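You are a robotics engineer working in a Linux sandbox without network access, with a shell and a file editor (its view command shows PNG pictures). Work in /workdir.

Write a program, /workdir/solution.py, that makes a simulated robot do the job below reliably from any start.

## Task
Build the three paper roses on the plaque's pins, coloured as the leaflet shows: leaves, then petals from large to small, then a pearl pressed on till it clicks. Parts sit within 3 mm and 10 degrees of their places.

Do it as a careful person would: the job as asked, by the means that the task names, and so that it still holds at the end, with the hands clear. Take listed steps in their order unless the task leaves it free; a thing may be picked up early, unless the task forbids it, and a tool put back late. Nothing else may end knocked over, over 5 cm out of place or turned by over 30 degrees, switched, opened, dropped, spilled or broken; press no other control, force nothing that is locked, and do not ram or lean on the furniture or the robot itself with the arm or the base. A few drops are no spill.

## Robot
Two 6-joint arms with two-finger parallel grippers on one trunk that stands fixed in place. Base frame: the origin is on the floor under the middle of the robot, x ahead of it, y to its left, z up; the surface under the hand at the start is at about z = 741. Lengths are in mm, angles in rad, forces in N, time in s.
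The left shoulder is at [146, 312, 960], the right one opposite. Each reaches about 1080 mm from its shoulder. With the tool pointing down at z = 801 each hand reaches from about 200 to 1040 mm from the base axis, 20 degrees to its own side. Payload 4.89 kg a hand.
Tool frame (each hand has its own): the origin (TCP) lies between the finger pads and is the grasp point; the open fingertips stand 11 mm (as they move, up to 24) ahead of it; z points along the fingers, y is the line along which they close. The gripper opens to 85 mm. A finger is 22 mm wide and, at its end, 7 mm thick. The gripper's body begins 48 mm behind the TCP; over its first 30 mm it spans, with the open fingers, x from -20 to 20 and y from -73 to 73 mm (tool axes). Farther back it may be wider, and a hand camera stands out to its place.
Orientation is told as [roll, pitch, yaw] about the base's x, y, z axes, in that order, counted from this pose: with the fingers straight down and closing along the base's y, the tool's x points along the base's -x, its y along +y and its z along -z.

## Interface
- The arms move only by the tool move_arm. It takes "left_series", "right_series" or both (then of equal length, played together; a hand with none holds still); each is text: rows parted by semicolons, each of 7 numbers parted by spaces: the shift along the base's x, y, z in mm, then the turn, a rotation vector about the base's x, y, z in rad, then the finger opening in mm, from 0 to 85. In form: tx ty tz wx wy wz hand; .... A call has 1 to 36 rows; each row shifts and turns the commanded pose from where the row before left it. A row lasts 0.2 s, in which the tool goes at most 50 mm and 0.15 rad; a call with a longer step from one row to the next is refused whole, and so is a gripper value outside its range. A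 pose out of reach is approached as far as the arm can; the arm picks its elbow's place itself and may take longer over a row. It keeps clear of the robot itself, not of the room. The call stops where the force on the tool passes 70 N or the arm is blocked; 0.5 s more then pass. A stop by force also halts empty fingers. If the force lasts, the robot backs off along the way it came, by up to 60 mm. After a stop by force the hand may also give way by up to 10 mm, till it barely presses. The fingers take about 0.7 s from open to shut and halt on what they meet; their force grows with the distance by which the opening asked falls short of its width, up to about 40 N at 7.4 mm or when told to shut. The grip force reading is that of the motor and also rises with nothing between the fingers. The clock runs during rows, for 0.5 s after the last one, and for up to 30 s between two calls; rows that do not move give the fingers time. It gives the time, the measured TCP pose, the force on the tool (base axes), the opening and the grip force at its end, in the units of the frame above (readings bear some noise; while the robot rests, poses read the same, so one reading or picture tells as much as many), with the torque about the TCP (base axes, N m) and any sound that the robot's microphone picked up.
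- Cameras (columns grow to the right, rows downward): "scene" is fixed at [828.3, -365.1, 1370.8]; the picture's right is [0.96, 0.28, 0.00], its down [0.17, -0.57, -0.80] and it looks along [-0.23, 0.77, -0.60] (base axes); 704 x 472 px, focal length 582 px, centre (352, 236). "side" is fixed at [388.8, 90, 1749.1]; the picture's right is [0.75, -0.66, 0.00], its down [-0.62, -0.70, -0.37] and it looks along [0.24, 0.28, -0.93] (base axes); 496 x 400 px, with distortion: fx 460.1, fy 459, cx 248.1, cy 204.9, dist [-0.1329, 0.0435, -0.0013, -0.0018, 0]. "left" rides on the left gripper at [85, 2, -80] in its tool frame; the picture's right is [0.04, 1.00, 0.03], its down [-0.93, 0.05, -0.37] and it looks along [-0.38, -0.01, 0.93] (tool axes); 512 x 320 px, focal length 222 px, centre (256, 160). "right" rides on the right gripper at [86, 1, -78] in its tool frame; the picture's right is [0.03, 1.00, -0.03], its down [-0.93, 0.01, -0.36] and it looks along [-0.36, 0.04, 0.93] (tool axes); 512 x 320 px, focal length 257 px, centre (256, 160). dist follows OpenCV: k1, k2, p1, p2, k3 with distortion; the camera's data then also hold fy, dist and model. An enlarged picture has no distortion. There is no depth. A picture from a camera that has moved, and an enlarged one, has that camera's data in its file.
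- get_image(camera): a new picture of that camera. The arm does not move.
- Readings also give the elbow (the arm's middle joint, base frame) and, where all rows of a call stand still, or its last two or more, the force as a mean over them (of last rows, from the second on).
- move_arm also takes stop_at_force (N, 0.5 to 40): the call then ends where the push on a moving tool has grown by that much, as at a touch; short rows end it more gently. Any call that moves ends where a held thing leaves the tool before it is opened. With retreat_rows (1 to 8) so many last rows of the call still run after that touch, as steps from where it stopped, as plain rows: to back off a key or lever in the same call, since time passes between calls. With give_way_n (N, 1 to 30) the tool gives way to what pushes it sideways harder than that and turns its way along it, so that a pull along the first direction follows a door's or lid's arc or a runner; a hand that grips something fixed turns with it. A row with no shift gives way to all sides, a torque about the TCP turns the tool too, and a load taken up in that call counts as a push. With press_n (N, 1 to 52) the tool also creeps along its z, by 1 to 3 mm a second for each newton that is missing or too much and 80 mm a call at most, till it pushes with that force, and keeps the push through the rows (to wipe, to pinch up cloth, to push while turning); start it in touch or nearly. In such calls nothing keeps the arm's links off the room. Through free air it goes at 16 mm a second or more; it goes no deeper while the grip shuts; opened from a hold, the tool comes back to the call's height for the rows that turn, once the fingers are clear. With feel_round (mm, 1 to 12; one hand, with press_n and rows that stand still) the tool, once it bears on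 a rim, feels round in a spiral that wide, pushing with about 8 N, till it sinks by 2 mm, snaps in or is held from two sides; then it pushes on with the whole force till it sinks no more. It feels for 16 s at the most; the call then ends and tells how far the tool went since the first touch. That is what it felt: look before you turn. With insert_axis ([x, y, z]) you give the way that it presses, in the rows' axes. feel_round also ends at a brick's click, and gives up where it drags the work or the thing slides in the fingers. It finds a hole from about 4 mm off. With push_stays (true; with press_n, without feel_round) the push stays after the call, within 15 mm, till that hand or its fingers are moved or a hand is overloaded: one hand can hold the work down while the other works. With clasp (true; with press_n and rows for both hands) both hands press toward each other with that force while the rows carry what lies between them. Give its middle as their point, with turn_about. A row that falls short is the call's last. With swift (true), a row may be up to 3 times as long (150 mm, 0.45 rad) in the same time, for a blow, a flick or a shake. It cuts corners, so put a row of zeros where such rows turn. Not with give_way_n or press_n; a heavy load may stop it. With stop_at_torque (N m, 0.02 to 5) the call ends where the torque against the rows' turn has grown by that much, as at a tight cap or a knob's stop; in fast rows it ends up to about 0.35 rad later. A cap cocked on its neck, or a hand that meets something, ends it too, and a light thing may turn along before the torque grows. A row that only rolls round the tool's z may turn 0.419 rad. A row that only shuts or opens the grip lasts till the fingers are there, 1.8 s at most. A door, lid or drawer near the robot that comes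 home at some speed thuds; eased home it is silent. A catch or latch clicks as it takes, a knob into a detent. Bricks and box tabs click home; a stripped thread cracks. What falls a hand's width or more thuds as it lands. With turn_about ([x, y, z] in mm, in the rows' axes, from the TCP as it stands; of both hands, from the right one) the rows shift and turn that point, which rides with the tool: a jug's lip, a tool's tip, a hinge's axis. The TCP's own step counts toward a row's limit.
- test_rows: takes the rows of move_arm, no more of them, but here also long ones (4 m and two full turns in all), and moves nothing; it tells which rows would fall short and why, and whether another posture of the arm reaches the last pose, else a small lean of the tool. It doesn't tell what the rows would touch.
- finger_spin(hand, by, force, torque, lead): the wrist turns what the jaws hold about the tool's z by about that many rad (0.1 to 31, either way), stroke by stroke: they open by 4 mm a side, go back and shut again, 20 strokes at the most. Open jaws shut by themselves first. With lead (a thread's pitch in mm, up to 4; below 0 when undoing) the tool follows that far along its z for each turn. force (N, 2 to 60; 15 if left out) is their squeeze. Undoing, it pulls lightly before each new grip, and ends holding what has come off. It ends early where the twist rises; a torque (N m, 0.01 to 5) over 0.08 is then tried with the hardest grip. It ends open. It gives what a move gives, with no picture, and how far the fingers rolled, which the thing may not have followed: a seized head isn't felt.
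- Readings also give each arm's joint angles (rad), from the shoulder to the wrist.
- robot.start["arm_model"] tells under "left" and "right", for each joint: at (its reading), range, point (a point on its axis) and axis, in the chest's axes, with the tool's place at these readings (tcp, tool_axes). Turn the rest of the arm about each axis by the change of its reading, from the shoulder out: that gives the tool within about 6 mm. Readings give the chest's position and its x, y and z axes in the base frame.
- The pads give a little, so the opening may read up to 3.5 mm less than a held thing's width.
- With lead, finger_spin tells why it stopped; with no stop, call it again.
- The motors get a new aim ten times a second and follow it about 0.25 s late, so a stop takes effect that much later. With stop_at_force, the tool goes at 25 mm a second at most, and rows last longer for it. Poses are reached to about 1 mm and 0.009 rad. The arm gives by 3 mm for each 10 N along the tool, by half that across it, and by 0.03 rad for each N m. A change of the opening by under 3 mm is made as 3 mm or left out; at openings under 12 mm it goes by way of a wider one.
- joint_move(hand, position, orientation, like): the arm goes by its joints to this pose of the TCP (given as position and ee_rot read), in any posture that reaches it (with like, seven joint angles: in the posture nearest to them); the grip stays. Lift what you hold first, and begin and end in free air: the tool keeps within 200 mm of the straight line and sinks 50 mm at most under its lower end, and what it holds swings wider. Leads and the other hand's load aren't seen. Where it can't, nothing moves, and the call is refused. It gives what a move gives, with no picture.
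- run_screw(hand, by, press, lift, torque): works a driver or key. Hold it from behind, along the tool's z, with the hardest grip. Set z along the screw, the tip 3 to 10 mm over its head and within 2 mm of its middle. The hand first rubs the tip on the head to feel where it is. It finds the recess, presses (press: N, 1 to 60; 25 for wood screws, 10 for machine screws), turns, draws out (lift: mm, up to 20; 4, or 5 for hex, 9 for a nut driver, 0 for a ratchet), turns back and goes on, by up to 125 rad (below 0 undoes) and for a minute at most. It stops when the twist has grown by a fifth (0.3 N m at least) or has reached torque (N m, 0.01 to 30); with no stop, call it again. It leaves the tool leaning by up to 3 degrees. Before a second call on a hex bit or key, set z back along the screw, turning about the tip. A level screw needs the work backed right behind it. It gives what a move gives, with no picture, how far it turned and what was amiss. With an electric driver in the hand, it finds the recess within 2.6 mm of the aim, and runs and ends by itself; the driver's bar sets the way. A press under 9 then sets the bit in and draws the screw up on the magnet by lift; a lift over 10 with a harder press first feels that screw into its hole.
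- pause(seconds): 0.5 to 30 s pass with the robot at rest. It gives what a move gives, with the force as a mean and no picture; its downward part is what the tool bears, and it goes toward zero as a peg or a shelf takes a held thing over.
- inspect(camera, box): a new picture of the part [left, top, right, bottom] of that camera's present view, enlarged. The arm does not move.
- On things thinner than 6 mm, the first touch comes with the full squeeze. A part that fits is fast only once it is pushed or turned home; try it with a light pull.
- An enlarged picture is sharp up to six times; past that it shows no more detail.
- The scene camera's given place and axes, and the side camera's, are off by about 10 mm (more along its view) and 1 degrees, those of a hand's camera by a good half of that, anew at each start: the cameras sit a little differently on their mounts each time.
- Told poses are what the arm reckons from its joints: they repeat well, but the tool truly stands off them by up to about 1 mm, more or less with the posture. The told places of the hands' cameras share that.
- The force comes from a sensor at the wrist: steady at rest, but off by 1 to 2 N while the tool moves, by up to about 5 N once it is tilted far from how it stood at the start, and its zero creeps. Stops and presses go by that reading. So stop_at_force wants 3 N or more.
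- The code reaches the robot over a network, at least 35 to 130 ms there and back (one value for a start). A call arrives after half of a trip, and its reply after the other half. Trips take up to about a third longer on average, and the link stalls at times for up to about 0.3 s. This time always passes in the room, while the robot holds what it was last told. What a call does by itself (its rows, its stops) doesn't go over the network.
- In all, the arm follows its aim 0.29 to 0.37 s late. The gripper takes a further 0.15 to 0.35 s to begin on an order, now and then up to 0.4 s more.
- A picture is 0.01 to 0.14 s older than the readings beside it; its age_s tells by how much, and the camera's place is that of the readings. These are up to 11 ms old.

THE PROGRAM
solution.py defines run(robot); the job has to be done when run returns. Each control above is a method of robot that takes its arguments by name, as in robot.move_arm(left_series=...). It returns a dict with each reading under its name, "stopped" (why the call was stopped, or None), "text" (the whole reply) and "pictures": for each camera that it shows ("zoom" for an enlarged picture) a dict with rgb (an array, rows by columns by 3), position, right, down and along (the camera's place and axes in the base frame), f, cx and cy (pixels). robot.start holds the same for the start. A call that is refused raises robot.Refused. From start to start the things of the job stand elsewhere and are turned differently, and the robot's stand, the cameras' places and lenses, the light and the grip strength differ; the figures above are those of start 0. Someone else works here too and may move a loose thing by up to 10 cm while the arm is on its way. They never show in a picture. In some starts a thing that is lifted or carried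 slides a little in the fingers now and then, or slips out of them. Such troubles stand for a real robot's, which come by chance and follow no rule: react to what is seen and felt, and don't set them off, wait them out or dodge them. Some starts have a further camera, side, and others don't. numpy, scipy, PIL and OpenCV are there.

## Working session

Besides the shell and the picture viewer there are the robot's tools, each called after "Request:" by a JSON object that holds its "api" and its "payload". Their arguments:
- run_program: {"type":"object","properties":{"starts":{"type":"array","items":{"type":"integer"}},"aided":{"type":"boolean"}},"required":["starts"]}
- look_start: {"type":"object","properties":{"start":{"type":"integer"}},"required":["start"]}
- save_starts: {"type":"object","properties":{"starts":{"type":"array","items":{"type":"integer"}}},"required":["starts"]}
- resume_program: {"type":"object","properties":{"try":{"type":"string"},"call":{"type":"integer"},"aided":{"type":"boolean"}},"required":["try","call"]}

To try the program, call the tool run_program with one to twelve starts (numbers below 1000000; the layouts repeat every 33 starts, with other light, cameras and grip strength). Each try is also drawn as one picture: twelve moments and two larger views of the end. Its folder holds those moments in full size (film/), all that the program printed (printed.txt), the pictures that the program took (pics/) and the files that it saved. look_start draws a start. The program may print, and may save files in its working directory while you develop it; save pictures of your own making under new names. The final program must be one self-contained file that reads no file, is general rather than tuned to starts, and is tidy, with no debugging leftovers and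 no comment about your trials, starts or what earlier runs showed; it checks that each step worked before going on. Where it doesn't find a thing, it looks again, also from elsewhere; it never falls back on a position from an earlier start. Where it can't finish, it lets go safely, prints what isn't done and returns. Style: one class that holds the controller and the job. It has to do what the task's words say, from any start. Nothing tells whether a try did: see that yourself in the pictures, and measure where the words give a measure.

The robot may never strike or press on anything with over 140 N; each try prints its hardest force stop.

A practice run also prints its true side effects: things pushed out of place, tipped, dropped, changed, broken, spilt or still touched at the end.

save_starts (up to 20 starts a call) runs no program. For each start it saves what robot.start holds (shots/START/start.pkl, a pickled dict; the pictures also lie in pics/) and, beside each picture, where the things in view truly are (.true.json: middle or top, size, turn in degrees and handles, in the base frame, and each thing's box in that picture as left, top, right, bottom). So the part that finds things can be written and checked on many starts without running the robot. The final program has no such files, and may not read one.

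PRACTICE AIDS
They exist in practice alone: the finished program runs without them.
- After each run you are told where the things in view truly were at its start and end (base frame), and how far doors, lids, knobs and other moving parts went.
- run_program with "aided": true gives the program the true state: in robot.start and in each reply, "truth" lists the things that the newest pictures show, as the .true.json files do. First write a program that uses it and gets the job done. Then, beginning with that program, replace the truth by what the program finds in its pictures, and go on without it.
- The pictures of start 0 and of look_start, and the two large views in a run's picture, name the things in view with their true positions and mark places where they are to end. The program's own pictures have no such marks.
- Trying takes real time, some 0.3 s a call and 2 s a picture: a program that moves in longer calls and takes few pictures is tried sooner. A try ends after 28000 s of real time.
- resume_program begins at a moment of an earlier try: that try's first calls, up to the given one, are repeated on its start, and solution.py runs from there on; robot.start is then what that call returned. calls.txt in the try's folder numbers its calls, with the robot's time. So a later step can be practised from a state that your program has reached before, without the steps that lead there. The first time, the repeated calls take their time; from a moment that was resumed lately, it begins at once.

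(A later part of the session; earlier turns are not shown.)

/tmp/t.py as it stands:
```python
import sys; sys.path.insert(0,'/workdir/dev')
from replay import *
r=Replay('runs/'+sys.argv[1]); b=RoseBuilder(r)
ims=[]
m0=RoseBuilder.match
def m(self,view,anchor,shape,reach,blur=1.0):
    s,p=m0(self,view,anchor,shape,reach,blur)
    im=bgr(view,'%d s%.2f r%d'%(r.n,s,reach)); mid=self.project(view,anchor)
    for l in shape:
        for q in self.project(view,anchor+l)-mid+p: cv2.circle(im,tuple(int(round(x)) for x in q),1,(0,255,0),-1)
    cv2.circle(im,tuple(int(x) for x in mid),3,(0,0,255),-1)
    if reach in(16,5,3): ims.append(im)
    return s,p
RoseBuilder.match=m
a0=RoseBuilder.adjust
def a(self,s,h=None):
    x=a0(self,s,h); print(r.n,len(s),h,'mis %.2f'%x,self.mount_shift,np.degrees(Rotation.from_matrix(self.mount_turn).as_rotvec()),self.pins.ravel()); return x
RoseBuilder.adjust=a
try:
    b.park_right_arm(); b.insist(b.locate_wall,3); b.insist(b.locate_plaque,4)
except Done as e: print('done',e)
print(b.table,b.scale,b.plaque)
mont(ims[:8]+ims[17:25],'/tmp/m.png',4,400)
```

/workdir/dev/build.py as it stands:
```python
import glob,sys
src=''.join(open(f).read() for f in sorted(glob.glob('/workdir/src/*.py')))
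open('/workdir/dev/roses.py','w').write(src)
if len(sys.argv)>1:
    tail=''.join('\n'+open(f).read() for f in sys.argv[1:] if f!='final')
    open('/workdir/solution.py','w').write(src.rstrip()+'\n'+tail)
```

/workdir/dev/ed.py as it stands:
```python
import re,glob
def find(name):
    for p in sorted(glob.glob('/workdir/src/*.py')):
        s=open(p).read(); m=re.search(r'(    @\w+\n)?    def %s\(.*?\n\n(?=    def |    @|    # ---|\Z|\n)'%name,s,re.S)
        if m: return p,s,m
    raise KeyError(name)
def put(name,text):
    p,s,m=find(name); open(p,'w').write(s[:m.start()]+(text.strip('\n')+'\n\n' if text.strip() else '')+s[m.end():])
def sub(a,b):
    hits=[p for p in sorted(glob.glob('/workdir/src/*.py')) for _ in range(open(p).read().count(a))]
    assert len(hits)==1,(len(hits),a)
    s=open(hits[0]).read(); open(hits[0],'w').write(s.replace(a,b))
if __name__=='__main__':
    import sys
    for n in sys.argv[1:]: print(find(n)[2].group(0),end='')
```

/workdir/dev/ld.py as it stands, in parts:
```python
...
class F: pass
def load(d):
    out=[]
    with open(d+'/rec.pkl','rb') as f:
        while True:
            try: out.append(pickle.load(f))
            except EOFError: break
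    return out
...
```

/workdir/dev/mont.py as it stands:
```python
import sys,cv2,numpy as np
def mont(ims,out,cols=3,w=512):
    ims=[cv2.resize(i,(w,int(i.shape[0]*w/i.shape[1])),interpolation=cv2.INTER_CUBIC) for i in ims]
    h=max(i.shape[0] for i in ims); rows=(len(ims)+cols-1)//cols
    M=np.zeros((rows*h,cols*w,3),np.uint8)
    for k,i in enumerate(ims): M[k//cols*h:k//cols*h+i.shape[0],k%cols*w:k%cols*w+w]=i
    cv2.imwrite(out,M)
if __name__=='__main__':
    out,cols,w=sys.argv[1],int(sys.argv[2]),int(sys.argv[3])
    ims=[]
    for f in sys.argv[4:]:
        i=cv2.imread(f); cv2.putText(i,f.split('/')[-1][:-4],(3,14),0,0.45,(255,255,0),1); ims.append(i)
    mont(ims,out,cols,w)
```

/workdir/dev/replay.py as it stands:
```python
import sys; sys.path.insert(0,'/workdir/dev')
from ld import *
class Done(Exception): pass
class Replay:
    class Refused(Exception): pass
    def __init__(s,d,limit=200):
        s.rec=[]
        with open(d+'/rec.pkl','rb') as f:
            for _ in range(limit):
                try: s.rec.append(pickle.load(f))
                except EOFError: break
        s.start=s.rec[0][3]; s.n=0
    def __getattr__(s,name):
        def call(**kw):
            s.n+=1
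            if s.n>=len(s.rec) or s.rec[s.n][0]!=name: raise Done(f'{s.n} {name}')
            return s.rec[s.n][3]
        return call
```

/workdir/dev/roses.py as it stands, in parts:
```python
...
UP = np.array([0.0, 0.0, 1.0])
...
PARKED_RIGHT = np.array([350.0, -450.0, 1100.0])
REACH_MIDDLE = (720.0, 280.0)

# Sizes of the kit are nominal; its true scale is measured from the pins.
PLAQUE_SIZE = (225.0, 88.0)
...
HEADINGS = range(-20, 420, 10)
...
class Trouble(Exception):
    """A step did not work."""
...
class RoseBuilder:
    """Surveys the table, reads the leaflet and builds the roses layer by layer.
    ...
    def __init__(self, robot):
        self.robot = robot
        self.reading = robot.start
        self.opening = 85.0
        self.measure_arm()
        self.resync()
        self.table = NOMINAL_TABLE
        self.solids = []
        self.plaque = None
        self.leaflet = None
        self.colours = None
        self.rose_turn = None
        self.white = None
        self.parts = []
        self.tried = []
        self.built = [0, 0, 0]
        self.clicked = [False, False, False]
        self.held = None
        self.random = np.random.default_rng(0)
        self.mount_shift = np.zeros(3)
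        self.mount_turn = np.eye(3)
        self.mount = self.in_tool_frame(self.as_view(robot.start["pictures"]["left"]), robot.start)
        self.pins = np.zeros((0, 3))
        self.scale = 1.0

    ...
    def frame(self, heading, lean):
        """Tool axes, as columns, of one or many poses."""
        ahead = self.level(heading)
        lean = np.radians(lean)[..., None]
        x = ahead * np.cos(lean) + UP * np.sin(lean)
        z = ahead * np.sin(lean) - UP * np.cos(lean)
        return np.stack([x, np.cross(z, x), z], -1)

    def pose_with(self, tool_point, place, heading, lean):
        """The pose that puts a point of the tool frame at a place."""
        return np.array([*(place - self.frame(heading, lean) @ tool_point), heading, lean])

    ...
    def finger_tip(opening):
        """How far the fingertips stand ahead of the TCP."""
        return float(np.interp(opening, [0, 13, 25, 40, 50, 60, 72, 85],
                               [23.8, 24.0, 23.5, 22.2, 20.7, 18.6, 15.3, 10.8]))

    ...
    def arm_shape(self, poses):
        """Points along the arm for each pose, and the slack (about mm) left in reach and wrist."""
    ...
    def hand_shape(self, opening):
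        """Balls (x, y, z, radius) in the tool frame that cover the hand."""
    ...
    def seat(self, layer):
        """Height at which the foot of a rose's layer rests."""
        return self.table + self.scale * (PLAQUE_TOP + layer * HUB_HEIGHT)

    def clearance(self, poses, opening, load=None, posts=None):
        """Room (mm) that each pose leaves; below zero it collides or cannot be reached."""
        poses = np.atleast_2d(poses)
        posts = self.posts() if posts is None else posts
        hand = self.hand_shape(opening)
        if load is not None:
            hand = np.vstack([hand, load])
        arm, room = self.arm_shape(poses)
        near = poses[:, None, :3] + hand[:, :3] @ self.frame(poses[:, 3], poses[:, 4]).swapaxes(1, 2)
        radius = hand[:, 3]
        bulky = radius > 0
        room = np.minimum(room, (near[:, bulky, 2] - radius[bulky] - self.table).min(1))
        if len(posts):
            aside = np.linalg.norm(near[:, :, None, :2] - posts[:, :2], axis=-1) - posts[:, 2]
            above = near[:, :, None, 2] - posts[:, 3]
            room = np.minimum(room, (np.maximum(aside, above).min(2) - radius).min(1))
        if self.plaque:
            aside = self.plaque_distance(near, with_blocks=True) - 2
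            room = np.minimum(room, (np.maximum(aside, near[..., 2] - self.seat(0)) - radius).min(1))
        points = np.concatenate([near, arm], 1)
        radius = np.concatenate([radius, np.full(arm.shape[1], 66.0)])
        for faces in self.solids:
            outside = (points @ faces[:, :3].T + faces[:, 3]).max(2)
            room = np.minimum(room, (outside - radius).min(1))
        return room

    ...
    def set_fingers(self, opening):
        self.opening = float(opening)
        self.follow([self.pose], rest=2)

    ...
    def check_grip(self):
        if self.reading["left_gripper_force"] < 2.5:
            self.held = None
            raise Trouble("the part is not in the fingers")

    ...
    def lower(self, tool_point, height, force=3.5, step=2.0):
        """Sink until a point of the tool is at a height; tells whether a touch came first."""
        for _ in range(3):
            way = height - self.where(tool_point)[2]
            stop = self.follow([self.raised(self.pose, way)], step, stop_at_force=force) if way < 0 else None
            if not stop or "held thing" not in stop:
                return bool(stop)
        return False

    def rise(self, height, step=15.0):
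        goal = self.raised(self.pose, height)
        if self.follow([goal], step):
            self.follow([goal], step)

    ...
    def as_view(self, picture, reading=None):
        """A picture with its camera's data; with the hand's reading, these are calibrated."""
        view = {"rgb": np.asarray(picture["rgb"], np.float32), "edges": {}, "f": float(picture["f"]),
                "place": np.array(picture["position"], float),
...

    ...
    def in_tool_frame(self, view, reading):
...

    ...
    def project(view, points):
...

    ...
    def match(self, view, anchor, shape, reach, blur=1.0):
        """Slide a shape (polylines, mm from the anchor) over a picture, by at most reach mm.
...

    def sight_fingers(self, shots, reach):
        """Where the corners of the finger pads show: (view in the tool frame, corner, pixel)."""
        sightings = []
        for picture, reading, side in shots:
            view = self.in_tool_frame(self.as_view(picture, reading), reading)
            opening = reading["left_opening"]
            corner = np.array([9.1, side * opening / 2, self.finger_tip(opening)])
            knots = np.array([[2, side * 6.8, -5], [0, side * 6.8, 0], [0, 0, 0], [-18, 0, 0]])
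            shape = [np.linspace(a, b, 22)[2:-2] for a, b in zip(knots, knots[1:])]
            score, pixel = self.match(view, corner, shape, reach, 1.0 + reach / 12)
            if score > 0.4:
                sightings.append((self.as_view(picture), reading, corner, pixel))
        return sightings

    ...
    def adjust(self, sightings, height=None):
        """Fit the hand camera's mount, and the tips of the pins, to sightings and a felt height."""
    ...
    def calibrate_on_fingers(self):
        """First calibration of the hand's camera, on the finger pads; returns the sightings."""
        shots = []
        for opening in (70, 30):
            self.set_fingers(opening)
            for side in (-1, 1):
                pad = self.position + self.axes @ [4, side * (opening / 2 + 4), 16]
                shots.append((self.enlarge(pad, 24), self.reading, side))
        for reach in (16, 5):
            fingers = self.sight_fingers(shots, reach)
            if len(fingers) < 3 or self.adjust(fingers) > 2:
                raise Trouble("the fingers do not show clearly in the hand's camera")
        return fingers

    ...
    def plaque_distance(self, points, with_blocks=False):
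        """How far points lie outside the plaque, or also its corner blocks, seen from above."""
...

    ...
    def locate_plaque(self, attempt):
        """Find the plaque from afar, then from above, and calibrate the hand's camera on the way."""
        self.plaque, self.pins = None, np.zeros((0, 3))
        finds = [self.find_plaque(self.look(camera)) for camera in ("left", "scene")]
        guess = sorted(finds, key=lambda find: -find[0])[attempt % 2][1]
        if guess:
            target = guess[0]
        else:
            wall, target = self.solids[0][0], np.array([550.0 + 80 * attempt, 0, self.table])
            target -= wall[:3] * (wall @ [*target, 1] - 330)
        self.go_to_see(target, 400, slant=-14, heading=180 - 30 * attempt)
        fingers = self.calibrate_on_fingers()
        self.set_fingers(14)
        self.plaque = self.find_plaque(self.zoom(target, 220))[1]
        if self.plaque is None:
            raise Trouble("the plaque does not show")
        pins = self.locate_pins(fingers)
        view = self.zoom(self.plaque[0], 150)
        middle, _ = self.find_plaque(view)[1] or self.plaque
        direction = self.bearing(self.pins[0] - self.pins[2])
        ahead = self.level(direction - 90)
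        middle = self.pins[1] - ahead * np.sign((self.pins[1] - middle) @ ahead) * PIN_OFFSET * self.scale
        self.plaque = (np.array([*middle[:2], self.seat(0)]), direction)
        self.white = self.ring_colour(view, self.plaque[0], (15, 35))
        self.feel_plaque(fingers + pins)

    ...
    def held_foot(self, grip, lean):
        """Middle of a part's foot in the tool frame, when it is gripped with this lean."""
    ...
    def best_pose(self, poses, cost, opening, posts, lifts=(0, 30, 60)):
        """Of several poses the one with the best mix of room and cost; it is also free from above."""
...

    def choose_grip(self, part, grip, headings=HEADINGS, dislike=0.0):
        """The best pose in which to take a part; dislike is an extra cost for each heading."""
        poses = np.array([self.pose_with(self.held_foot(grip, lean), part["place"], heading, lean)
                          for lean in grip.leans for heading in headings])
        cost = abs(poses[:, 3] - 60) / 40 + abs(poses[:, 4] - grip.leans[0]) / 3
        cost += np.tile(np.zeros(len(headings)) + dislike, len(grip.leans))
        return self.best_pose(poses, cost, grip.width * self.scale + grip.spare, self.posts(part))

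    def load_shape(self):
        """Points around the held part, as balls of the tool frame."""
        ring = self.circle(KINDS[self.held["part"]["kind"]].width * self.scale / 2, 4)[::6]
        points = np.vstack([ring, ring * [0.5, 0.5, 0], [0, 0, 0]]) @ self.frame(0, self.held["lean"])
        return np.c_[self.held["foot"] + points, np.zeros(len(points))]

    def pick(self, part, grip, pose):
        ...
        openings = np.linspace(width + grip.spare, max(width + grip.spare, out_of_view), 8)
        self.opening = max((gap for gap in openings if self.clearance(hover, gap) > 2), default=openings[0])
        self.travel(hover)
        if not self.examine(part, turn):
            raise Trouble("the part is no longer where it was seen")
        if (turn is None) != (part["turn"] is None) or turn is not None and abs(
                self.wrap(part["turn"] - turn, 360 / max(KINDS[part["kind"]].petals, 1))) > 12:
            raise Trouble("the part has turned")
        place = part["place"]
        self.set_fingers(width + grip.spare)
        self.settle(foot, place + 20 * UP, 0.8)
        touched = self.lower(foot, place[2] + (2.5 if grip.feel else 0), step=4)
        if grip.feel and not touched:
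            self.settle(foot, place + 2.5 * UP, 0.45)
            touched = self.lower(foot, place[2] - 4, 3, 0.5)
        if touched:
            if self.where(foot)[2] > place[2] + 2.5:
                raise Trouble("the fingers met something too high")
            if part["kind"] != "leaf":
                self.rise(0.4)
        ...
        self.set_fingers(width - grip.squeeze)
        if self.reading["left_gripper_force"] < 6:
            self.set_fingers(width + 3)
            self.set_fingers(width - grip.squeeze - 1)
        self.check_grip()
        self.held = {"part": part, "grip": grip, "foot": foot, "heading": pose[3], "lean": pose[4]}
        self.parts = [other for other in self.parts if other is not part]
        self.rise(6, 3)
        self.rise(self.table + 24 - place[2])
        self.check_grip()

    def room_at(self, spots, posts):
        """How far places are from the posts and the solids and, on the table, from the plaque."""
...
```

View /tmp/m.png

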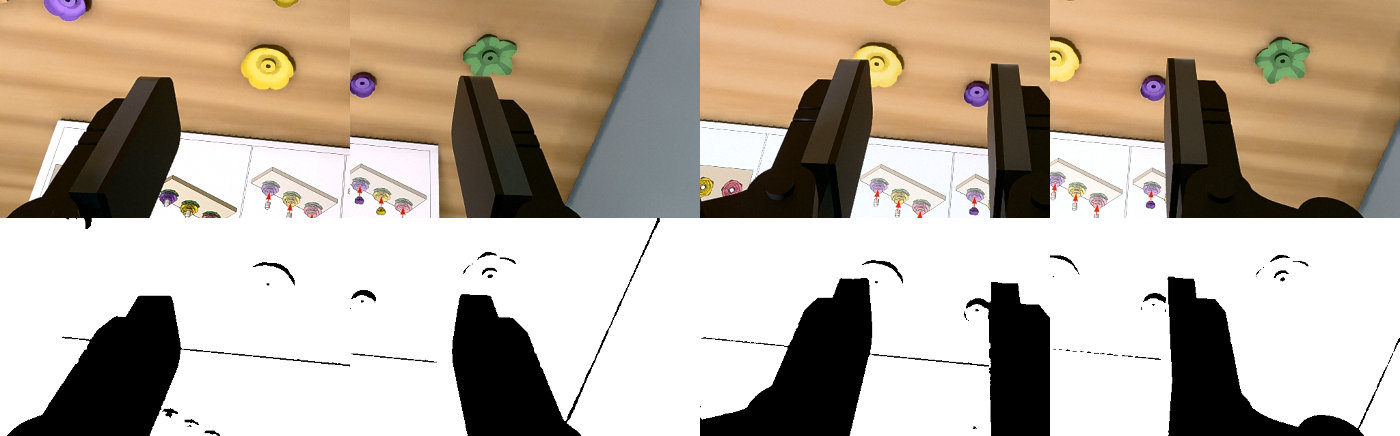

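```bash
cd /workdir && python3 - <<'E'
import sys; sys.path.insert(0,'dev')
from ed import *
put('sight_fingers','''    def sight_fingers(self, shots, rough):
        """Where the corners of the finger pads show: (view, reading, corner in the tool frame, pixel).

        The rough search uses the dark silhouette alone, where no knuckle looks like a pad.
        """
        sightings = []
        for picture, reading, side in shots:
            view = self.in_tool_frame(self.as_view(picture, reading), reading)
            opening = reading["left_opening"]
            corner = np.array([9.1, side * opening / 2, self.finger_tip(opening)])
            knots = np.array([[2, side * 6.8, -5], [0, side * 6.8, 0], [0, 0, 0], [-18, 0, 0]])
            shape = [np.linspace(a, b, 22)[2:-2] for a, b in zip(knots, knots[1:])]
            if rough:
                light = np.uint8(np.sqrt(255 * cv2.GaussianBlur(view["rgb"], (0, 0), 1).max(2)))
                view["rgb"] = np.float32(np.dstack([cv2.threshold(light, 0, 255, cv2.THRESH_OTSU)[1]] * 3))
                score, pixel = self.match(view, corner, shape[1:], 22, 2.3)
            else:
                score, pixel = self.match(view, corner, shape, 3, 1.4)
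            if score > 0.4:
                sightings.append((self.as_view(picture), reading, corner, pixel))
        return sightings
''')
sub('''        for reach in (16, 5):
            fingers = self.sight_fingers(shots, reach)
            if len(fingers) < 3 or self.adjust(fingers) > 2:
                raise Trouble("the fingers do not show clearly in the hand's camera")
''','''        for rough, tolerance in ((True, 2.0), (False, 0.9)):
            fingers = self.sight_fingers(shots, rough)
            if len(fingers) < 3 or self.adjust(fingers) > tolerance:
                raise Trouble("the fingers do not show clearly in the hand's camera")
''')
sub('''        self.plaque, self.pins = None, np.zeros((0, 3))
''','''        self.plaque, self.pins = None, np.zeros((0, 3))
        self.mount_shift, self.mount_turn = np.zeros(3), np.eye(3)
''')
E
python3 dev/build.py && cat > /tmp/t2.py <<'E'
import sys,os; sys.path.insert(0,'/workdir/dev')
from replay import *
D=pickle.load(open('/tmp/fing.pkl','rb'))
m0=RoseBuilder.match; S=[]
def m(self,view,anchor,shape,reach,blur=1.0):
    s,p=m0(self,view,anchor,shape,reach,min(blur,2.4)); mid=self.project(view,anchor)
    S.append((s,np.linalg.norm(p-mid)*((anchor-view['place'])@view['axes'][:,2])/view['f'])); return s,p
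RoseBuilder.match=m
O=[]
for k,(st,shots) in D.items():
    r=F(); r.start=st; b=RoseBuilder(r); S.clear(); M=[]
    for rough in (1,0):
        f=b.sight_fingers(shots,rough); M.append(b.adjust(f))
    O.append((max(M),k,' '.join('%d'%(100*s) for s,_ in S),'| off %.0f %.1f'%(max(d for _,d in S[:4]),max(d for _,d in S[4:])),'mis %.2f %.2f'%tuple(M),b.mount_shift.round(0),np.degrees(Rotation.from_matrix(b.mount_turn).as_rotvec())))
O.sort(key=lambda o:-o[0])
for o in O[:8]+[o for o in O if o[1] in('510541','405336','8','157')]: print(*o[1:])
print(max(abs(o[-1]).max() for o in O), max(o[3].split()[-1] for o in O))
E
python3 /tmp/t2.py; python3 /tmp/t.py 042_start510541
```

```text
5 103 106 107 106 68 69 88 79 | off 3 0.4 mis 0.71 0.70 [ 6.  0. -9.] [-0.04  0.19  0.15]
155 100 99 106 106 68 64 83 82 | off 3 0.4 mis 0.70 0.64 [ 5. -0. -5.] [ 0.16  0.09 -0.38]
135 104 96 103 101 61 64 70 65 | off 8 0.3 mis 0.38 0.22 [ 8.  5. -1.] [ 0.12 -0.02 -0.14]
14 103 106 87 103 65 72 66 79 | off 4 0.4 mis 0.34 0.19 [ 1.  4. -2.] [-0.36 -0.04  0.45]
1 107 105 106 108 66 67 84 71 | off 6 0.4 mis 0.33 0.33 [ 2. -5. -4.] [-0.39 -0.04  0.79]
13 107 109 99 109 67 68 61 78 | off 1 0.3 mis 0.33 0.13 [ 1. -1. -0.] [ 0.01 -0.05 -0.01]
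29 100 103 108 103 63 69 71 77 | off 8 0.4 mis 0.32 0.04 [-1.  7. -2.] [ 0.28 -0.08 -0.55]
18 106 98 107 101 64 70 79 70 | off 6 0.6 mis 0.31 0.22 [0. 3. 5.] [-0.14  0.12  0.12]
510541 107 92 103 59 71 78 79 65 | off 12 0.7 mis 0.29 0.19 [  5.   9. -12.] [-0.1  -0.03  0.02]
8 82 109 100 104 51 66 83 71 | off 7 0.3 mis 0.18 0.21 [2. 3. 7.] [-0.3  -0.04  0.35]
157 109 83 105 82 63 64 86 59 | off 18 0.5 mis 0.16 0.04 [-5. -8. 18.] [-0.07 -0.02  0.14]
405336 100 96 83 100 66 64 58 66 | off 5 0.2 mis 0.07 0.11 [-8. -1. 11.] [ 0.09 -0.03 -0.11]
0.7944408284826725 0.7
11 4 None mis 0.29 [  4.44   8.36 -11.63] [-0.13  0.04  0.03] []
11 4 None mis 0.19 [  4.91   8.86 -12.36] [-0.1  -0.03  0.02] []
done 15 move_arm
741.0 1.0 (array([683.4 , 358.74, 752.6 ]), 86)
```

```bash
cd /workdir && awk '/=====.*2 pearl/{f=1} f' runs/042_start272600/log.txt | grep -v " fit " | cut -c1-190 | head -40; tail -75 runs/041_start272600/calls.txt | head -45 | awk '{printf "%s:%s:%s ", $1,$2,substr($4,1,4)}'; echo; ls runs/041_start272600/pics | tail -30 | tr '\n' ' '
```

```text
===== 586 2 pearl
588 scan [1037.4 264.8 731.5] 70 -> None 1
589 examine {pearl white [1038.6 265.0 731.5] 238.00} -> True TRUE pearl [-0.6 -1.0 0.5] yaw 58.0 tilt 88 | 34 88 91
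589 choose_grip TROUBLE no room for the hand
589 choose_grip {pearl white [1038.6 265.0 731.5] 238.00} G13/15 arr arr -> [1032.3 259.7 757.0 40.0 40.0] 
591 examine {pearl white [1038.5 264.7 731.5] 238.00} 238.00 -> True TRUE pearl [-0.5 -0.7 0.5] yaw 58.0 tilt 88 | 30 75 75
592 set_fingers 27.88 -> None 28.1 0.0N
593 settle [1038.5 264.7 751.5] 0.80 -> None err [-0.1 -0.2 0.3]
594 lower 734.01 -> False err -0.20
594 settle [1038.5 264.7 734.0] 0.45 -> None err [0.0 -0.4 -0.2]
595 lower 727.51 3 0.50 -> True err 3.80
597 set_fingers 8.28 -> None 12.9 17.0N
599 pick {pearl white [1038.5 264.7 731.5] 238.00} G13/15 [1032.3 259.7 757.0 40.0 40.0] -> None 12.9 17.8N
601 lower 738.51 -> False err 0.12
602 lower 727.51 3 0.50 -> True err 4.42
604 set_fingers 27.90 -> None 27.7 0.0N
605 put_down [611.0 122.1 757.0 75.0 40.0] -> None 
607 scan [613.4 130.7 731.5] 70 -> None 1
608 examine {pearl white [612.1 132.2 731.5] 258.00} -> True TRUE pearl [-0.1 -0.2 0.5] yaw 163.0 tilt 87 | 29 75 80
608 choose_grip {pearl white [612.1 132.2 731.5] 258.00} G13/12 arr arr -> [609.2 118.6 755.0 78.0 52.0] 
610 examine {pearl white [611.9 132.2 731.5] 258.00} 258.00 -> True TRUE pearl [0.1 -0.2 0.5] yaw 163.0 tilt 87 | 28 72 72
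611 set_fingers 24.88 -> None 24.3 0.1N
612 settle [611.9 132.2 751.5] 0.80 -> None err [-0.3 -0.3 -0.8]
613 lower 734.01 -> False err 0.70
615 settle [611.9 132.2 734.0] 0.45 -> None err [0.5 0.1 -0.0]
616 lower 727.51 3 0.50 -> True err 4.03
618 set_fingers 8.28 -> None 12.5 17.9N
620 pick {pearl white [611.9 132.2 731.5] 258.00} G13/12 [609.2 118.6 755.0 78.0 52.0] -> None 12.5 18.2N
622 lower 738.51 -> False err 0.41
623 lower 727.51 3 0.50 -> True err 3.91
625 set_fingers 24.50 -> None 24.3 0.1N
626 put_down [602.4 74.3 757.5 70.0 -34.5] -> None 
628 scan [594.4 53.2 731.5] 70 -> None 1
629 examine {pearl white [595.5 58.6 731.5] None} -> True TRUE pearl [-0.5 0.4 3.5] yaw 97.0 tilt 0 | 64 29 29
629 choose_grip {pearl white [595.5 58.6 731.5] None} G13/10 -> [592.0 52.6 762.8 60.0 30.0] 
631 examine {pearl white [595.5 58.7 731.5] None} None -> True TRUE pearl [-0.5 0.3 3.5] yaw 97.0 tilt 0 | 78 32 32
632 set_fingers 22.88 -> None 24.3 0.0N
633 settle [595.5 58.7 751.5] 0.80 -> None err [-0.1 0.0 1.3]
634 lower 731.51 -> False err -0.27
634 settle [595.5 58.7 731.5] 0.45 -> None err [-0.2 0.3 -0.3]
636:901.3:insp 637:902.9:move 638:904.0:move 639:905.1:move 640:906.2:move 641:907.3:move 642:908.3:move 643:909.4:move 644:910.4:move 645:912.0:move 646:913.1:move 647:914.6:move 648:916.6:move 649:916.6:insp 650:919.1:move 651:919.1:insp 652:920.2:insp 653:923.1:move 654:923.2:insp 655:924.9:move 656:926.0:move 657:928.0:move 658:929.1:move 659:930.5:move 660:932.6:move 661:932.6:insp 662:935.0:move 663:935.1:insp 664:936.1:insp 665:939.0:move 666:939.1:insp 667:940.8:move 668:941.9:move 669:943.8:move 670:944.9:move 671:946.4:move 672:948.4:move 673:948.4:insp 674:950.8:move 675:950.9:insp 676:951.9:insp 677:954.9:move 678:954.9:insp 679:956.5:move 680:957.6:move 
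704_zoom.json 704_zoom.png 706_zoom.json 706_zoom.png 713_zoom.json 713_zoom.png 715_zoom.json 715_zoom.png 716_zoom.json 716_zoom.png 718_zoom.json 718_zoom.png 725_zoom.json 725_zoom.png 727_zoom.json 727_zoom.png 728_zoom.json 728_zoom.png 730_zoom.json 730_zoom.png 738_zoom.json 738_zoom.png 740_zoom.json 740_zoom.png 741_zoom.json 741_zoom.png 743_zoom.json 743_zoom.png 761_zoom.json 761_zoom.png 
```

View /workdir/runs/041_start272600/film.png

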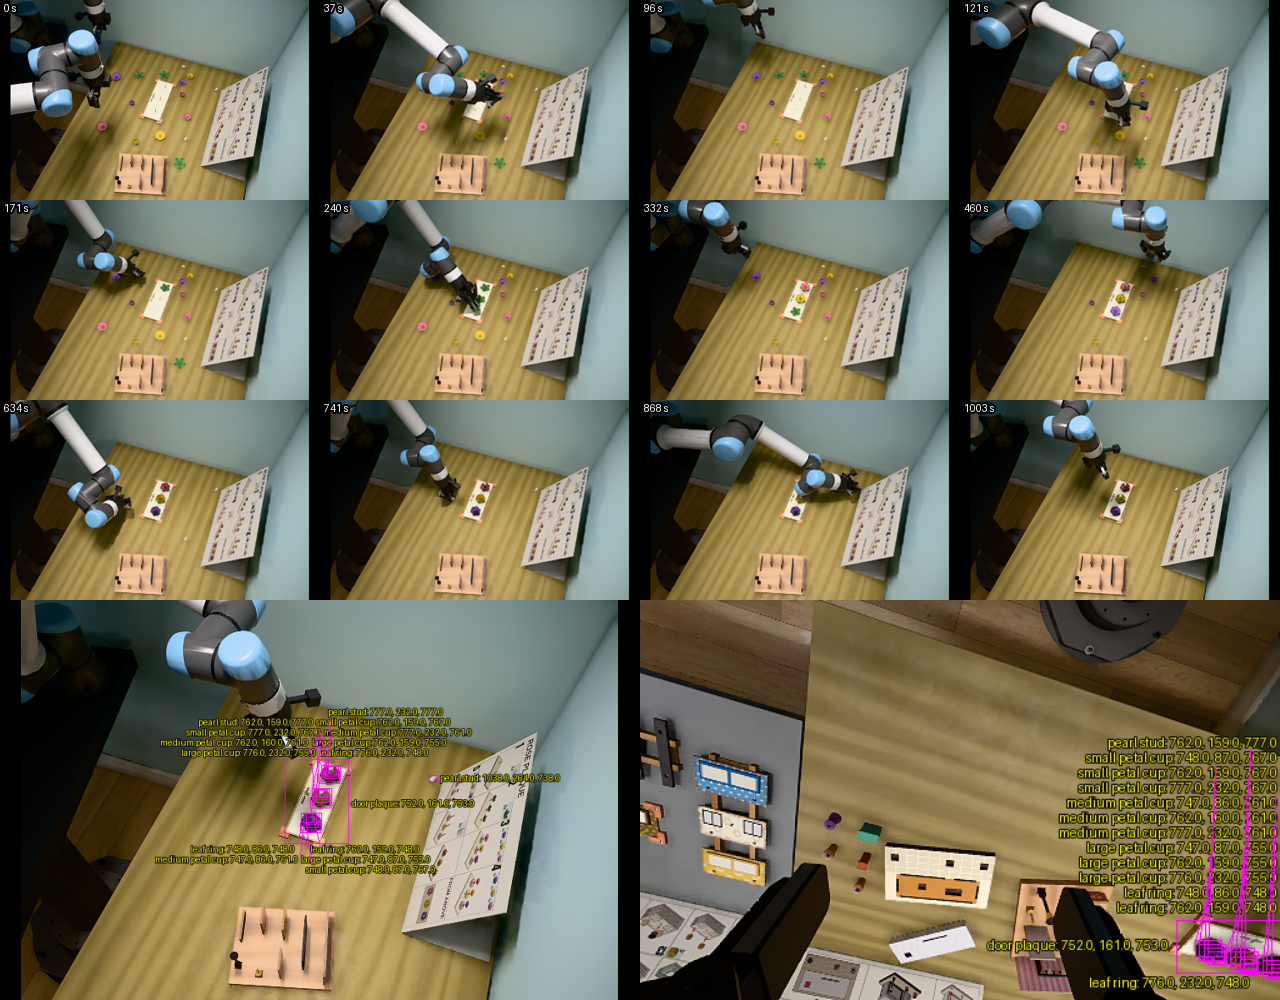

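```bash
cd /workdir && python3 - <<'E'
import sys,json; sys.path.insert(0,'dev')
from ld import *
d='runs/041_start272600/'
ims=[cv2.imread(d+'pics/%d_zoom.png'%n) for n in (715,716,718,730,743)]
print(sorted(glob.glob(d+'film/*')))
f=[x for x in sorted(glob.glob(d+'film/*'))][10]; im=cv2.imread(f); print(im.shape)
ims.append(cv2.resize(im[130:280,400:640],(512,320),interpolation=cv2.INTER_CUBIC))
mont(ims,'/tmp/m.png',3,480)
for n in (706,718,730,743):
    j=json.load(open(d+'pics/%d_zoom.json'%n)); print({k:j[k] for k in ('position','along','right')})
s=pickle.load(open('runs/042_start272600/state.pkl','rb')); print(s['leaflet'],s['solids'][1],s['table']); print((np.array([1038,264,731.5])-s['leaflet'][0])@np.cross(UP,s['leaflet'][1]))
E
```

```text
['runs/041_start272600/film/00_0s.png', 'runs/041_start272600/film/01_37s.png', 'runs/041_start272600/film/02_96s.png', 'runs/041_start272600/film/03_121s.png', 'runs/041_start272600/film/04_171s.png', 'runs/041_start272600/film/05_240s.png', 'runs/041_start272600/film/06_332s.png', 'runs/041_start272600/film/07_460s.png', 'runs/041_start272600/film/08_634s.png', 'runs/041_start272600/film/09_741s.png', 'runs/041_start272600/film/10_868s.png', 'runs/041_start272600/film/11_1003s.png']
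(400, 640, 3)
{'position': [1012.7, 258.4, 900.5], 'along': [0.4463, 0.2779, -0.8507], 'right': [0.4464, -0.893, -0.0575]}
{'position': [1011.0, 257.5, 900.1], 'along': [0.4483, 0.2803, -0.8489], 'right': [0.4436, -0.8942, -0.061]}
{'position': [1011.9, 258.2, 900.6], 'along': [0.4471, 0.2759, -0.8509], 'right': [0.4422, -0.895, -0.0578]}
{'position': [1010.9, 257.9, 900.2], 'along': [0.4503, 0.2777, -0.8486], 'right': [0.442, -0.8951, -0.0584]}
(array([1027.67,   62.77,  731.51]), array([-0.19, -0.98,  0.  ]), array([ 0.47, -0.09,  0.88]), np.float64(454.50219503348717)) [[  -0.86    0.17    0.48  519.58]
 [  -0.19   -0.98    0.     28.21]
 [   0.19    0.98   -0.   -479.71]] 731.5071367108674
-27.80716811711852
```

View /tmp/m.png

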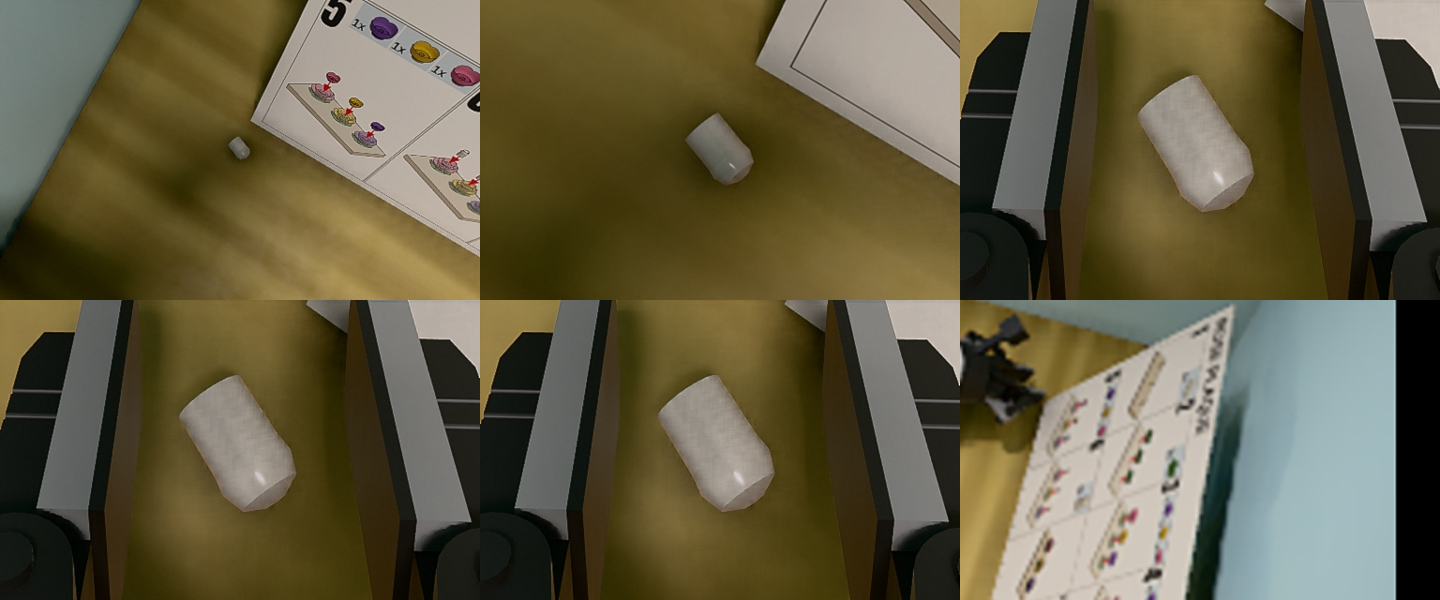

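```bash
cd /workdir && cat > solution.py <<'E'
import cv2, numpy as np
def run(robot):
    s=robot.start
    print({k:s[k] for k in ('left_position','left_ee_rot','left_wrist_force','left_moment','left_opening','stopped')})
    r=robot.pause(seconds=0.5); print(r['left_position'],r['left_wrist_force'],r['left_moment'])
    a=robot.inspect(camera='left',box=[190,50,330,138])['pictures']['zoom']['rgb']
    b=robot.inspect(camera='scene',box=[400,150,520,230])['pictures']['zoom']['rgb']
    cv2.imwrite('two.png',np.hstack([cv2.resize(np.uint8(x),(640,420)) for x in (a,b)])[...,::-1])
    for _ in range(2):
        r=robot.move_arm(left_series='0 0 6 0 0 0 28;0 0 0 0 0 0 28;0 0 0 0 0 0 28;0 0 0 0 0 0 28'); print(r['left_position'],r['left_wrist_force'],r['left_moment'])
E
```

```text
(no output)
```

Request:
{"api": "resume_program", "payload": {"try": "041_start272600", "call": 669}}

```text
start 272600: the program ran to its end; ended at 948 s after 5 calls; force stops 0; side effects: none; picture: runs/043_start272600/film.png
truly, at the start (base frame, mm): leaf ring middle [760.0, 323.0, 736.0], turned 99.0 degrees; leaf ring middle [628.0, 302.0, 736.0], turned -96.0 degrees; leaf ring middle [889.0, -149.0, 736.0], turned 63.0 degrees; large petal cup middle [509.0, -21.0, 738.0], turned -90.0 degrees; large petal cup middle [785.0, -31.0, 738.0], turned -134.0 degrees; large petal cup middle [509.0, 275.0, 738.0], turned -117.0 degrees; medium petal cup middle [903.0, 86.0, 738.0], turned 107.0 degrees; medium petal cup middle [897.0, 332.0, 738.0], turned 129.0 degrees; medium petal cup middle [861.0, 288.0, 738.0], turned -168.0 degrees; small petal cup middle [867.0, 208.0, 738.0], turned -136.0 degrees; small petal cup middle [682.0, -79.0, 738.0],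 turned -30.0 degrees; small petal cup middle [623.0, 124.0, 738.0], turned -71.0 degrees; pearl stud middle [856.0, 392.0, 738.0], turned -18.0 degrees; pearl stud middle [1038.0, 264.0, 738.0], turned 58.0 degrees; pearl stud middle [905.0, -33.0, 738.0], turned 64.0 degrees; short shop wall middle [682.0, -178.0, 777.0], turned -86.0 degrees
truly, at the end (base frame, mm): leaf ring middle [775.0, 232.0, 748.0], turned 116.0 degrees; leaf ring middle [761.0, 159.0, 748.0], turned -102.0 degrees; leaf ring middle [747.0, 86.0, 748.0], turned 116.0 degrees; large petal cup middle [776.0, 232.0, 755.0], turned -102.0 degrees; large petal cup middle [762.0, 159.0, 755.0], turned -102.0 degrees; large petal cup middle [746.0, 87.0, 755.0], turned -101.0 degrees; medium petal cup middle [776.0, 232.0, 761.0], turned 113.0 degrees; medium petal cup middle [762.0, 160.0, 761.0], turned 115.0 degrees; medium petal cup middle [746.0, 86.0, 761.0], turned -173.0 degrees; small petal cup middle [776.0, 232.0, 767.0], turned 171.0 degrees; small petal cup middle [762.0, 159.0, 767.0], turned -11.0 degrees; small petal cup middle [747.0, 86.0, 767.0], turned -100.0 degrees; pearl stud middle [776.0, 232.0, 777.0], turned 65.0 degrees; pearl stud middle [1038.0, 264.0, 738.0], turned 58.0 degrees; pearl stud middle [761.0, 159.0, 777.0], turned 50.0 degrees; rose leaflet middle [1118.0, 37.0, 865.0], turned -101.0 degrees
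{'left_position': [1033.7, 259.9, 777.2], 'left_ee_rot': [0.019, 0.972, -2.688], 'left_wrist_force': [1.8, -2.4, -4.3], 'left_moment': [0.41, -0.3, 0.38], 'left_opening': 28.1, 'stopped': 'stopped in row 5 (left hand): the arm was blocked (forearm on something outside); the commanded pose is now the measured one'}
[1033.4, 260.0, 777.7] [1.6, -2.1, -4.2] [0.39, -0.3, 0.36]
[1033.1, 260.1, 781.6] [1.9, -2.2, -4.4] [0.41, -0.29, 0.36]
[1033.1, 260.1, 787.5] [1.4, -2.2, -4.2] [0.41, -0.32, 0.35]
```

```bash
cd /workdir && python3 dev/build.py final && python3 - <<'E'
import sys,json; sys.path.insert(0,'dev')
from replay import *
r=Replay('runs/042_start272600',2); b=RoseBuilder(r)
print(b.base,b.upper_arm,b.forearm,b.arm_offset,b.wrist_across,b.wrist_along,b.hand_length)
P=np.array([[1033.7,259.9,777.2,26,55.7],[1032.3,259.7,757,40,40]])
print(b.arm_shape(P)[0]-[0,0,731.5])
m=r.start['arm_model']['left']; print(np.array(m['point'])); print(np.array(m['axis'])); print(m['at'],m['tcp'])
d='runs/043_start272600/film/'; f=sorted(glob.glob(d+'*')); print(f)
a=cv2.imread('runs/041_start272600/film/10_868s.png'); c=cv2.imread(f[0])
cv2.imwrite('/tmp/m.png',np.hstack([cv2.resize(x[60:280,180:480],None,fx=2.3,fy=2.3,interpolation=cv2.INTER_CUBIC) for x in (a,c)]))
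E
grep -l "blocked" runs/*/log.txt | head -20; grep -h "blocked" runs/0[2-4]*/log.txt | cut -c1-150 | head
```

```text
[ 60.1 420.  960.2] 424.9653575059183 391.9242277081606 134.02106999999998 127.02604999999998 99.98537000000005 242.12009888530713
[[[474.51 361.31 302.28]
  [541.37 350.43 262.81]
  [608.23 339.55 223.35]
  [675.09 328.67 183.88]
  [741.95 317.78 144.42]
  [808.81 306.9  104.95]
  [808.81 306.9  104.95]
  [799.91 244.02 104.95]
  [791.   181.13 104.95]
  [853.93 172.22 182.14]]

 [[477.15 358.94 282.93]
  [550.73 346.75 258.79]
  [624.32 334.56 234.66]
  [697.91 322.37 210.53]
  [771.5  310.19 186.4 ]
  [845.09 298.   162.26]
  [845.09 298.   162.26]
  [835.88 235.15 162.26]
  [826.68 172.31 162.26]
  [913.08 159.66 210.97]]]
[[ 60.  420.    0. ]
 [ 66.3 282.1   0. ]
 [ 66.3 282.1   0. ]
 [ -3.9 410.1 420.1]
 [365.4 427.  289.9]
 [371.2 300.1 289.9]
 [471.1 304.8 189.9]]
[[ 0.    0.   -1.  ]
 [-0.05  1.    0.  ]
 [ 0.    0.    0.  ]
 [-0.05  1.    0.  ]
 [ 0.05 -1.    0.  ]
 [ 1.    0.05  0.  ]
 [-0.   -0.    1.  ]]
[-0.0459, -0.15202, 0.0, 2.06141, 1.90974, 1.57132, -0.04625] [471.1, 304.9, 47.8]
['runs/043_start272600/film/00_0s.png', 'runs/043_start272600/film/01_39s.png', 'runs/043_start272600/film/02_84s.png', 'runs/043_start272600/film/03_121s.png', 'runs/043_start272600/film/04_171s.png', 'runs/043_start272600/film/05_240s.png', 'runs/043_start272600/film/06_298s.png', 'runs/043_start272600/film/07_412s.png', 'runs/043_start272600/film/08_570s.png', 'runs/043_start272600/film/09_741s.png', 'runs/043_start272600/film/10_824s.png', 'runs/043_start272600/film/11_948s.png']
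runs/028_start17/log.txt
531    !! stopped in row 2 (left hand): the arm was blocked (forearm on something outside); the commanded pose [] [-0.3, 0.4, -1.5] 25.9
536    !! stopped in row 2 (left hand): the arm was blocked (forearm on something outside); the commanded pose [] [0.0, 0.8, -1.7] 25.9
```

View /tmp/m.png

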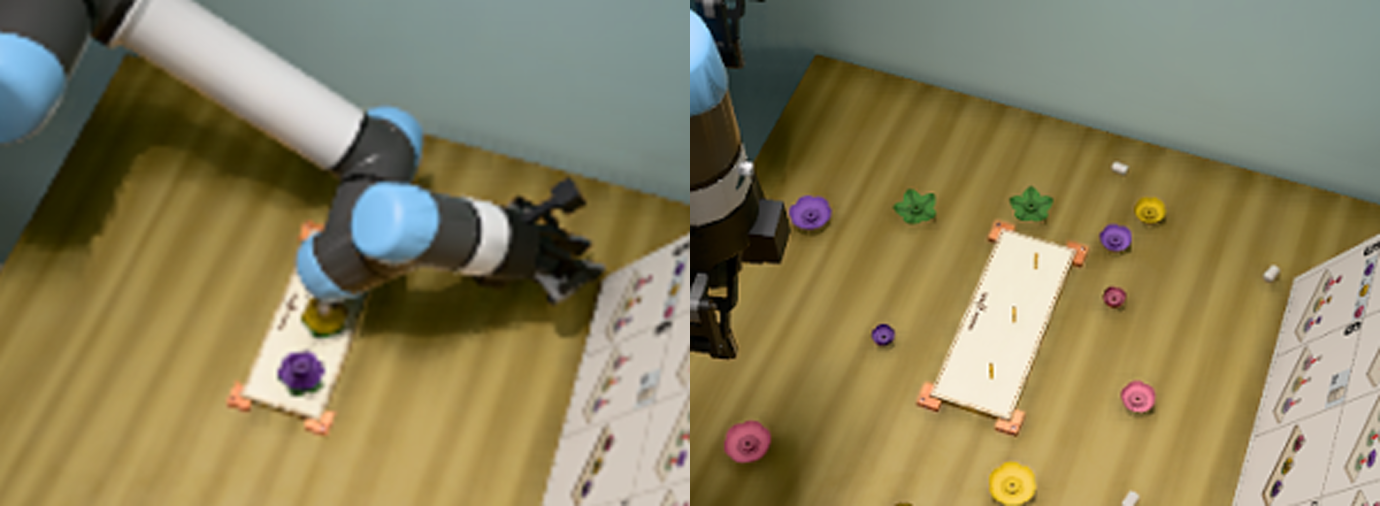

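```bash
cd /workdir && python3 - <<'E'
import sys; sys.path.insert(0,'dev')
from ed import *
put('clearance','''    def clearance(self, poses, opening, load=None, posts=None):
        """Room (mm) that each pose leaves the hand and the arm; below zero it collides or is out of reach."""
        poses = np.atleast_2d(poses)
        posts = self.posts() if posts is None else posts
        hand = self.hand_shape(opening)
        if load is not None:
            hand = np.vstack([hand, load])
        arm, room = self.arm_shape(poses)
        near = poses[:, None, :3] + hand[:, :3] @ self.frame(poses[:, 3], poses[:, 4]).swapaxes(1, 2)
        points = np.concatenate([near, arm], 1)
        radius = np.concatenate([hand[:, 3], np.full(arm.shape[1], ARM_RADIUS)])
        bulky = radius > 0
        room = np.minimum(room, (points[:, bulky, 2] - radius[bulky] - self.table).min(1))
        if len(posts):
            aside = np.linalg.norm(points[:, :, None, :2] - posts[:, :2], axis=-1) - posts[:, 2]
            above = points[:, :, None, 2] - posts[:, 3]
            room = np.minimum(room, (np.maximum(aside, above).min(2) - radius).min(1))
        if self.plaque:
            aside = self.plaque_distance(points, with_blocks=True) - 2
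            room = np.minimum(room, (np.maximum(aside, points[..., 2] - self.seat(0)) - radius).min(1))
        for faces in self.solids:
            outside = (points @ faces[:, :3].T + faces[:, 3]).max(2)
            room = np.minimum(room, (outside - radius).min(1))
        return room
''')
sub('''REACH_MIDDLE = (720.0, 280.0)
''','''REACH_MIDDLE = (720.0, 280.0)
ARM_RADIUS = 68.0
''')
sub('''            if not stop or "held thing" not in stop:
                return bool(stop)
''','''            if stop and "blocked" in stop:
                raise Trouble(stop)
            if not stop or "held thing" not in stop:
                return bool(stop)
''')
put('choose_grip','''    def choose_grip(self, part, grip, headings=HEADINGS, dislike=0.0):
        """The best pose in which to take a part; dislike is an extra cost for each heading.

        A pose like one that has failed is shunned, and given up after a second failure.
        """
        poses = np.array([self.pose_with(self.held_foot(grip, lean), part["place"], heading, lean)
                          for lean in grip.leans for heading in headings])
        failed = np.sum(np.linalg.norm(poses[:, None] - np.reshape(self.misses, (-1, 5)), axis=2) < 16, 1)
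        cost = abs(poses[:, 3] - 60) / 40 + abs(poses[:, 4] - grip.leans[0]) / 3 + 10 * failed
        cost += np.tile(np.zeros(len(headings)) + dislike, len(grip.leans))
        opening = grip.width * self.scale + grip.spare
        return self.best_pose(poses[failed < 2], cost[failed < 2], opening, self.posts(part))
''')
sub('''        self.tried = []
''','''        self.tried = []
        self.misses = []
''')
sub('''        place = part["place"]
        self.set_fingers(width + grip.spare)
''','''        place = part["place"]
        self.misses.append(pose)
        self.set_fingers(width + grip.spare)
''')
sub('''        self.rise(self.table + 24 - place[2])
        self.check_grip()
''','''        self.rise(self.table + 24 - place[2])
        self.check_grip()
        self.misses.pop()
''')
E
python3 dev/build.py; cat dev/t_feas.py
```

```text
"""random part places: is there a grip, and a way to it and on to the pin?"""
import sys; sys.path.insert(0,'/workdir/dev')
from ld import *
import os
from multiprocessing import Pool
class Got(Exception): pass
def one(d):
    r=F(); r.start=pickle.load(open(d+'/rec.pkl','rb'))[3]; b=RoseBuilder(r); b.__dict__.update(pickle.load(open(d+'/state.pkl','rb')))
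    rng=np.random.default_rng(1); out=[]; tmax=0; n=0
    def travel(goal,load=None,step=0):
        nonlocal tmax
        t=time.time(); b.route(goal,b.opening,load); tmax=max(tmax,time.time()-t); b.pose=goal
    b.travel=travel
    def pick(part,grip,pose):
        b.opening=grip.width+grip.spare; travel(b.raised(pose,32)); b.held=dict(part=part,grip=grip,foot=b.held_foot(grip,pose[4]),lean=pose[4],heading=pose[3]); raise Got
    b.pick=pick; b.set_fingers=lambda o:setattr(b,'opening',o)
    def settle(*a): out.append('   raked'); raise Got
    b.lower=settle
    P0=list(b.parts)
    for p0 in P0:
        for k in range(int(sys.argv[2])):
            p=dict(p0); p['turn']=rng.uniform(0,360/max(1,KINDS[p['kind']].petals)); b.parts=[q for q in P0 if q is not p0]
            if k:
                p['place']=p['place']+b.level(rng.uniform(0,360))*rng.uniform(30,100); rad=KINDS[p['kind']].radius
                if b.plaque_distance(p['place'],True)<rad+5 or min((f@np.r_[p['place'],1]).max() for f in b.solids)<rad or min(np.linalg.norm(q['place']-p['place'])-KINDS[q['kind']].radius for q in b.parts)<rad+5: continue
            b.parts=[q for q in b.parts if LAYERS.index(q['kind'])>=LAYERS.index(p['kind'])]+[p]; n+=1
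            try:
                b.opening=30; b.go_to_see(p['place'],360,heading=70)
                b.take(p)
            except Got: pass
            except Trouble as e: out.append('   %s %s %s %s %s pl%d'%('moved' if k else 'FIRST',p['kind'],p['place'][:2].round(),e,[round((f@np.r_[p['place'],1]).max()) for f in b.solids],b.plaque_distance(p['place'],True)))
    return '\n'.join(['%s n=%d tmax %.1f'%(d[-11:],n,tmax)]+out)
if __name__=='__main__':
    ds=[d for d in sorted(glob.glob('/workdir/runs/'+sys.argv[1])) if os.path.exists(d+'/state.pkl')]
    with Pool(os.cpu_count()) as p:
        for s in p.imap(one,ds): print(s)
```

```bash
cd /workdir && timeout 560 python3 dev/t_feas.py '0[34][0248]_*' 4 > /tmp/feas.txt 2>&1; grep -c "n=" /tmp/feas.txt; awk -F'n=' '/n=/{split($2,a," ");s+=a[1]; if(a[3]>m)m=a[3]} END{print s, m}' /tmp/feas.txt; grep -c raked /tmp/feas.txt; grep -v "n=\|raked" /tmp/feas.txt | head -20
```

```text
27
1271 1.0
0
   moved pearl [898. -85.] no room for the hand [578, 22, 122, 363, 51, 168] pl194
   moved pearl [870. -74.] no room for the hand [571, 48, 152, 370, 23, 179] pl165
   moved pearl [753. 151.] no room for the hand [578, 205, 337, 364, 10] pl148
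   moved small [906. 543.] no room for the hand [62, 57, 34, 879, 504, 652] pl274
   moved pearl [713. -10.] no room for the hand [624, 122, 239, 316, 7, 176] pl195
   moved pearl [900. -86.] no room for the hand [580, 21, 121, 362, 52, 155] pl195
   moved pearl [871. -74.] no room for the hand [573, 47, 151, 369, 24, 176] pl165
   moved pearl [752. 151.] no room for the hand [578, 214, 342, 364, 11] pl148
   moved pearl [1010.  514.] no room for the hand [54, 87, 54, 884, 559, 699] pl275
   moved large [1017.  381.] no room for the hand [76, 38, 106, 867, 544, 634] pl203
   moved pearl [674. 657.] no room for the hand [7, 275, 417, 935, 577, 722] pl171
   moved pearl [700. 484.] no room for the hand [177, 241, 377, 765, 406, 563] pl13
   moved small [989. 701.] no room for the hand [14, 146, 134, 927, 534, 702] pl180
   moved pearl [1010.  514.] no room for the hand [54, 88, 49, 884, 559, 699] pl275
   moved small [988. 701.] no room for the hand [13, 144, 143, 927, 542, 702] pl180
   moved small [904. 564.] no room for the hand [121, 16, 63, 819, 493, 601] pl255
   moved small [1104.  465.] no room for the hand [13, 115, 56, 928, 590, 712] pl260
   moved pearl [790. 147.] no room for the hand [379, 189, 315, 563, 156, 426] pl14
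   moved pearl [714. -10.] no room for the hand [624, 121, 237, 316, 7, 170] pl195
   moved leaf [ 880. -204.] no room for the hand [635, 77, 184, 307, 34, 138] pl205
```

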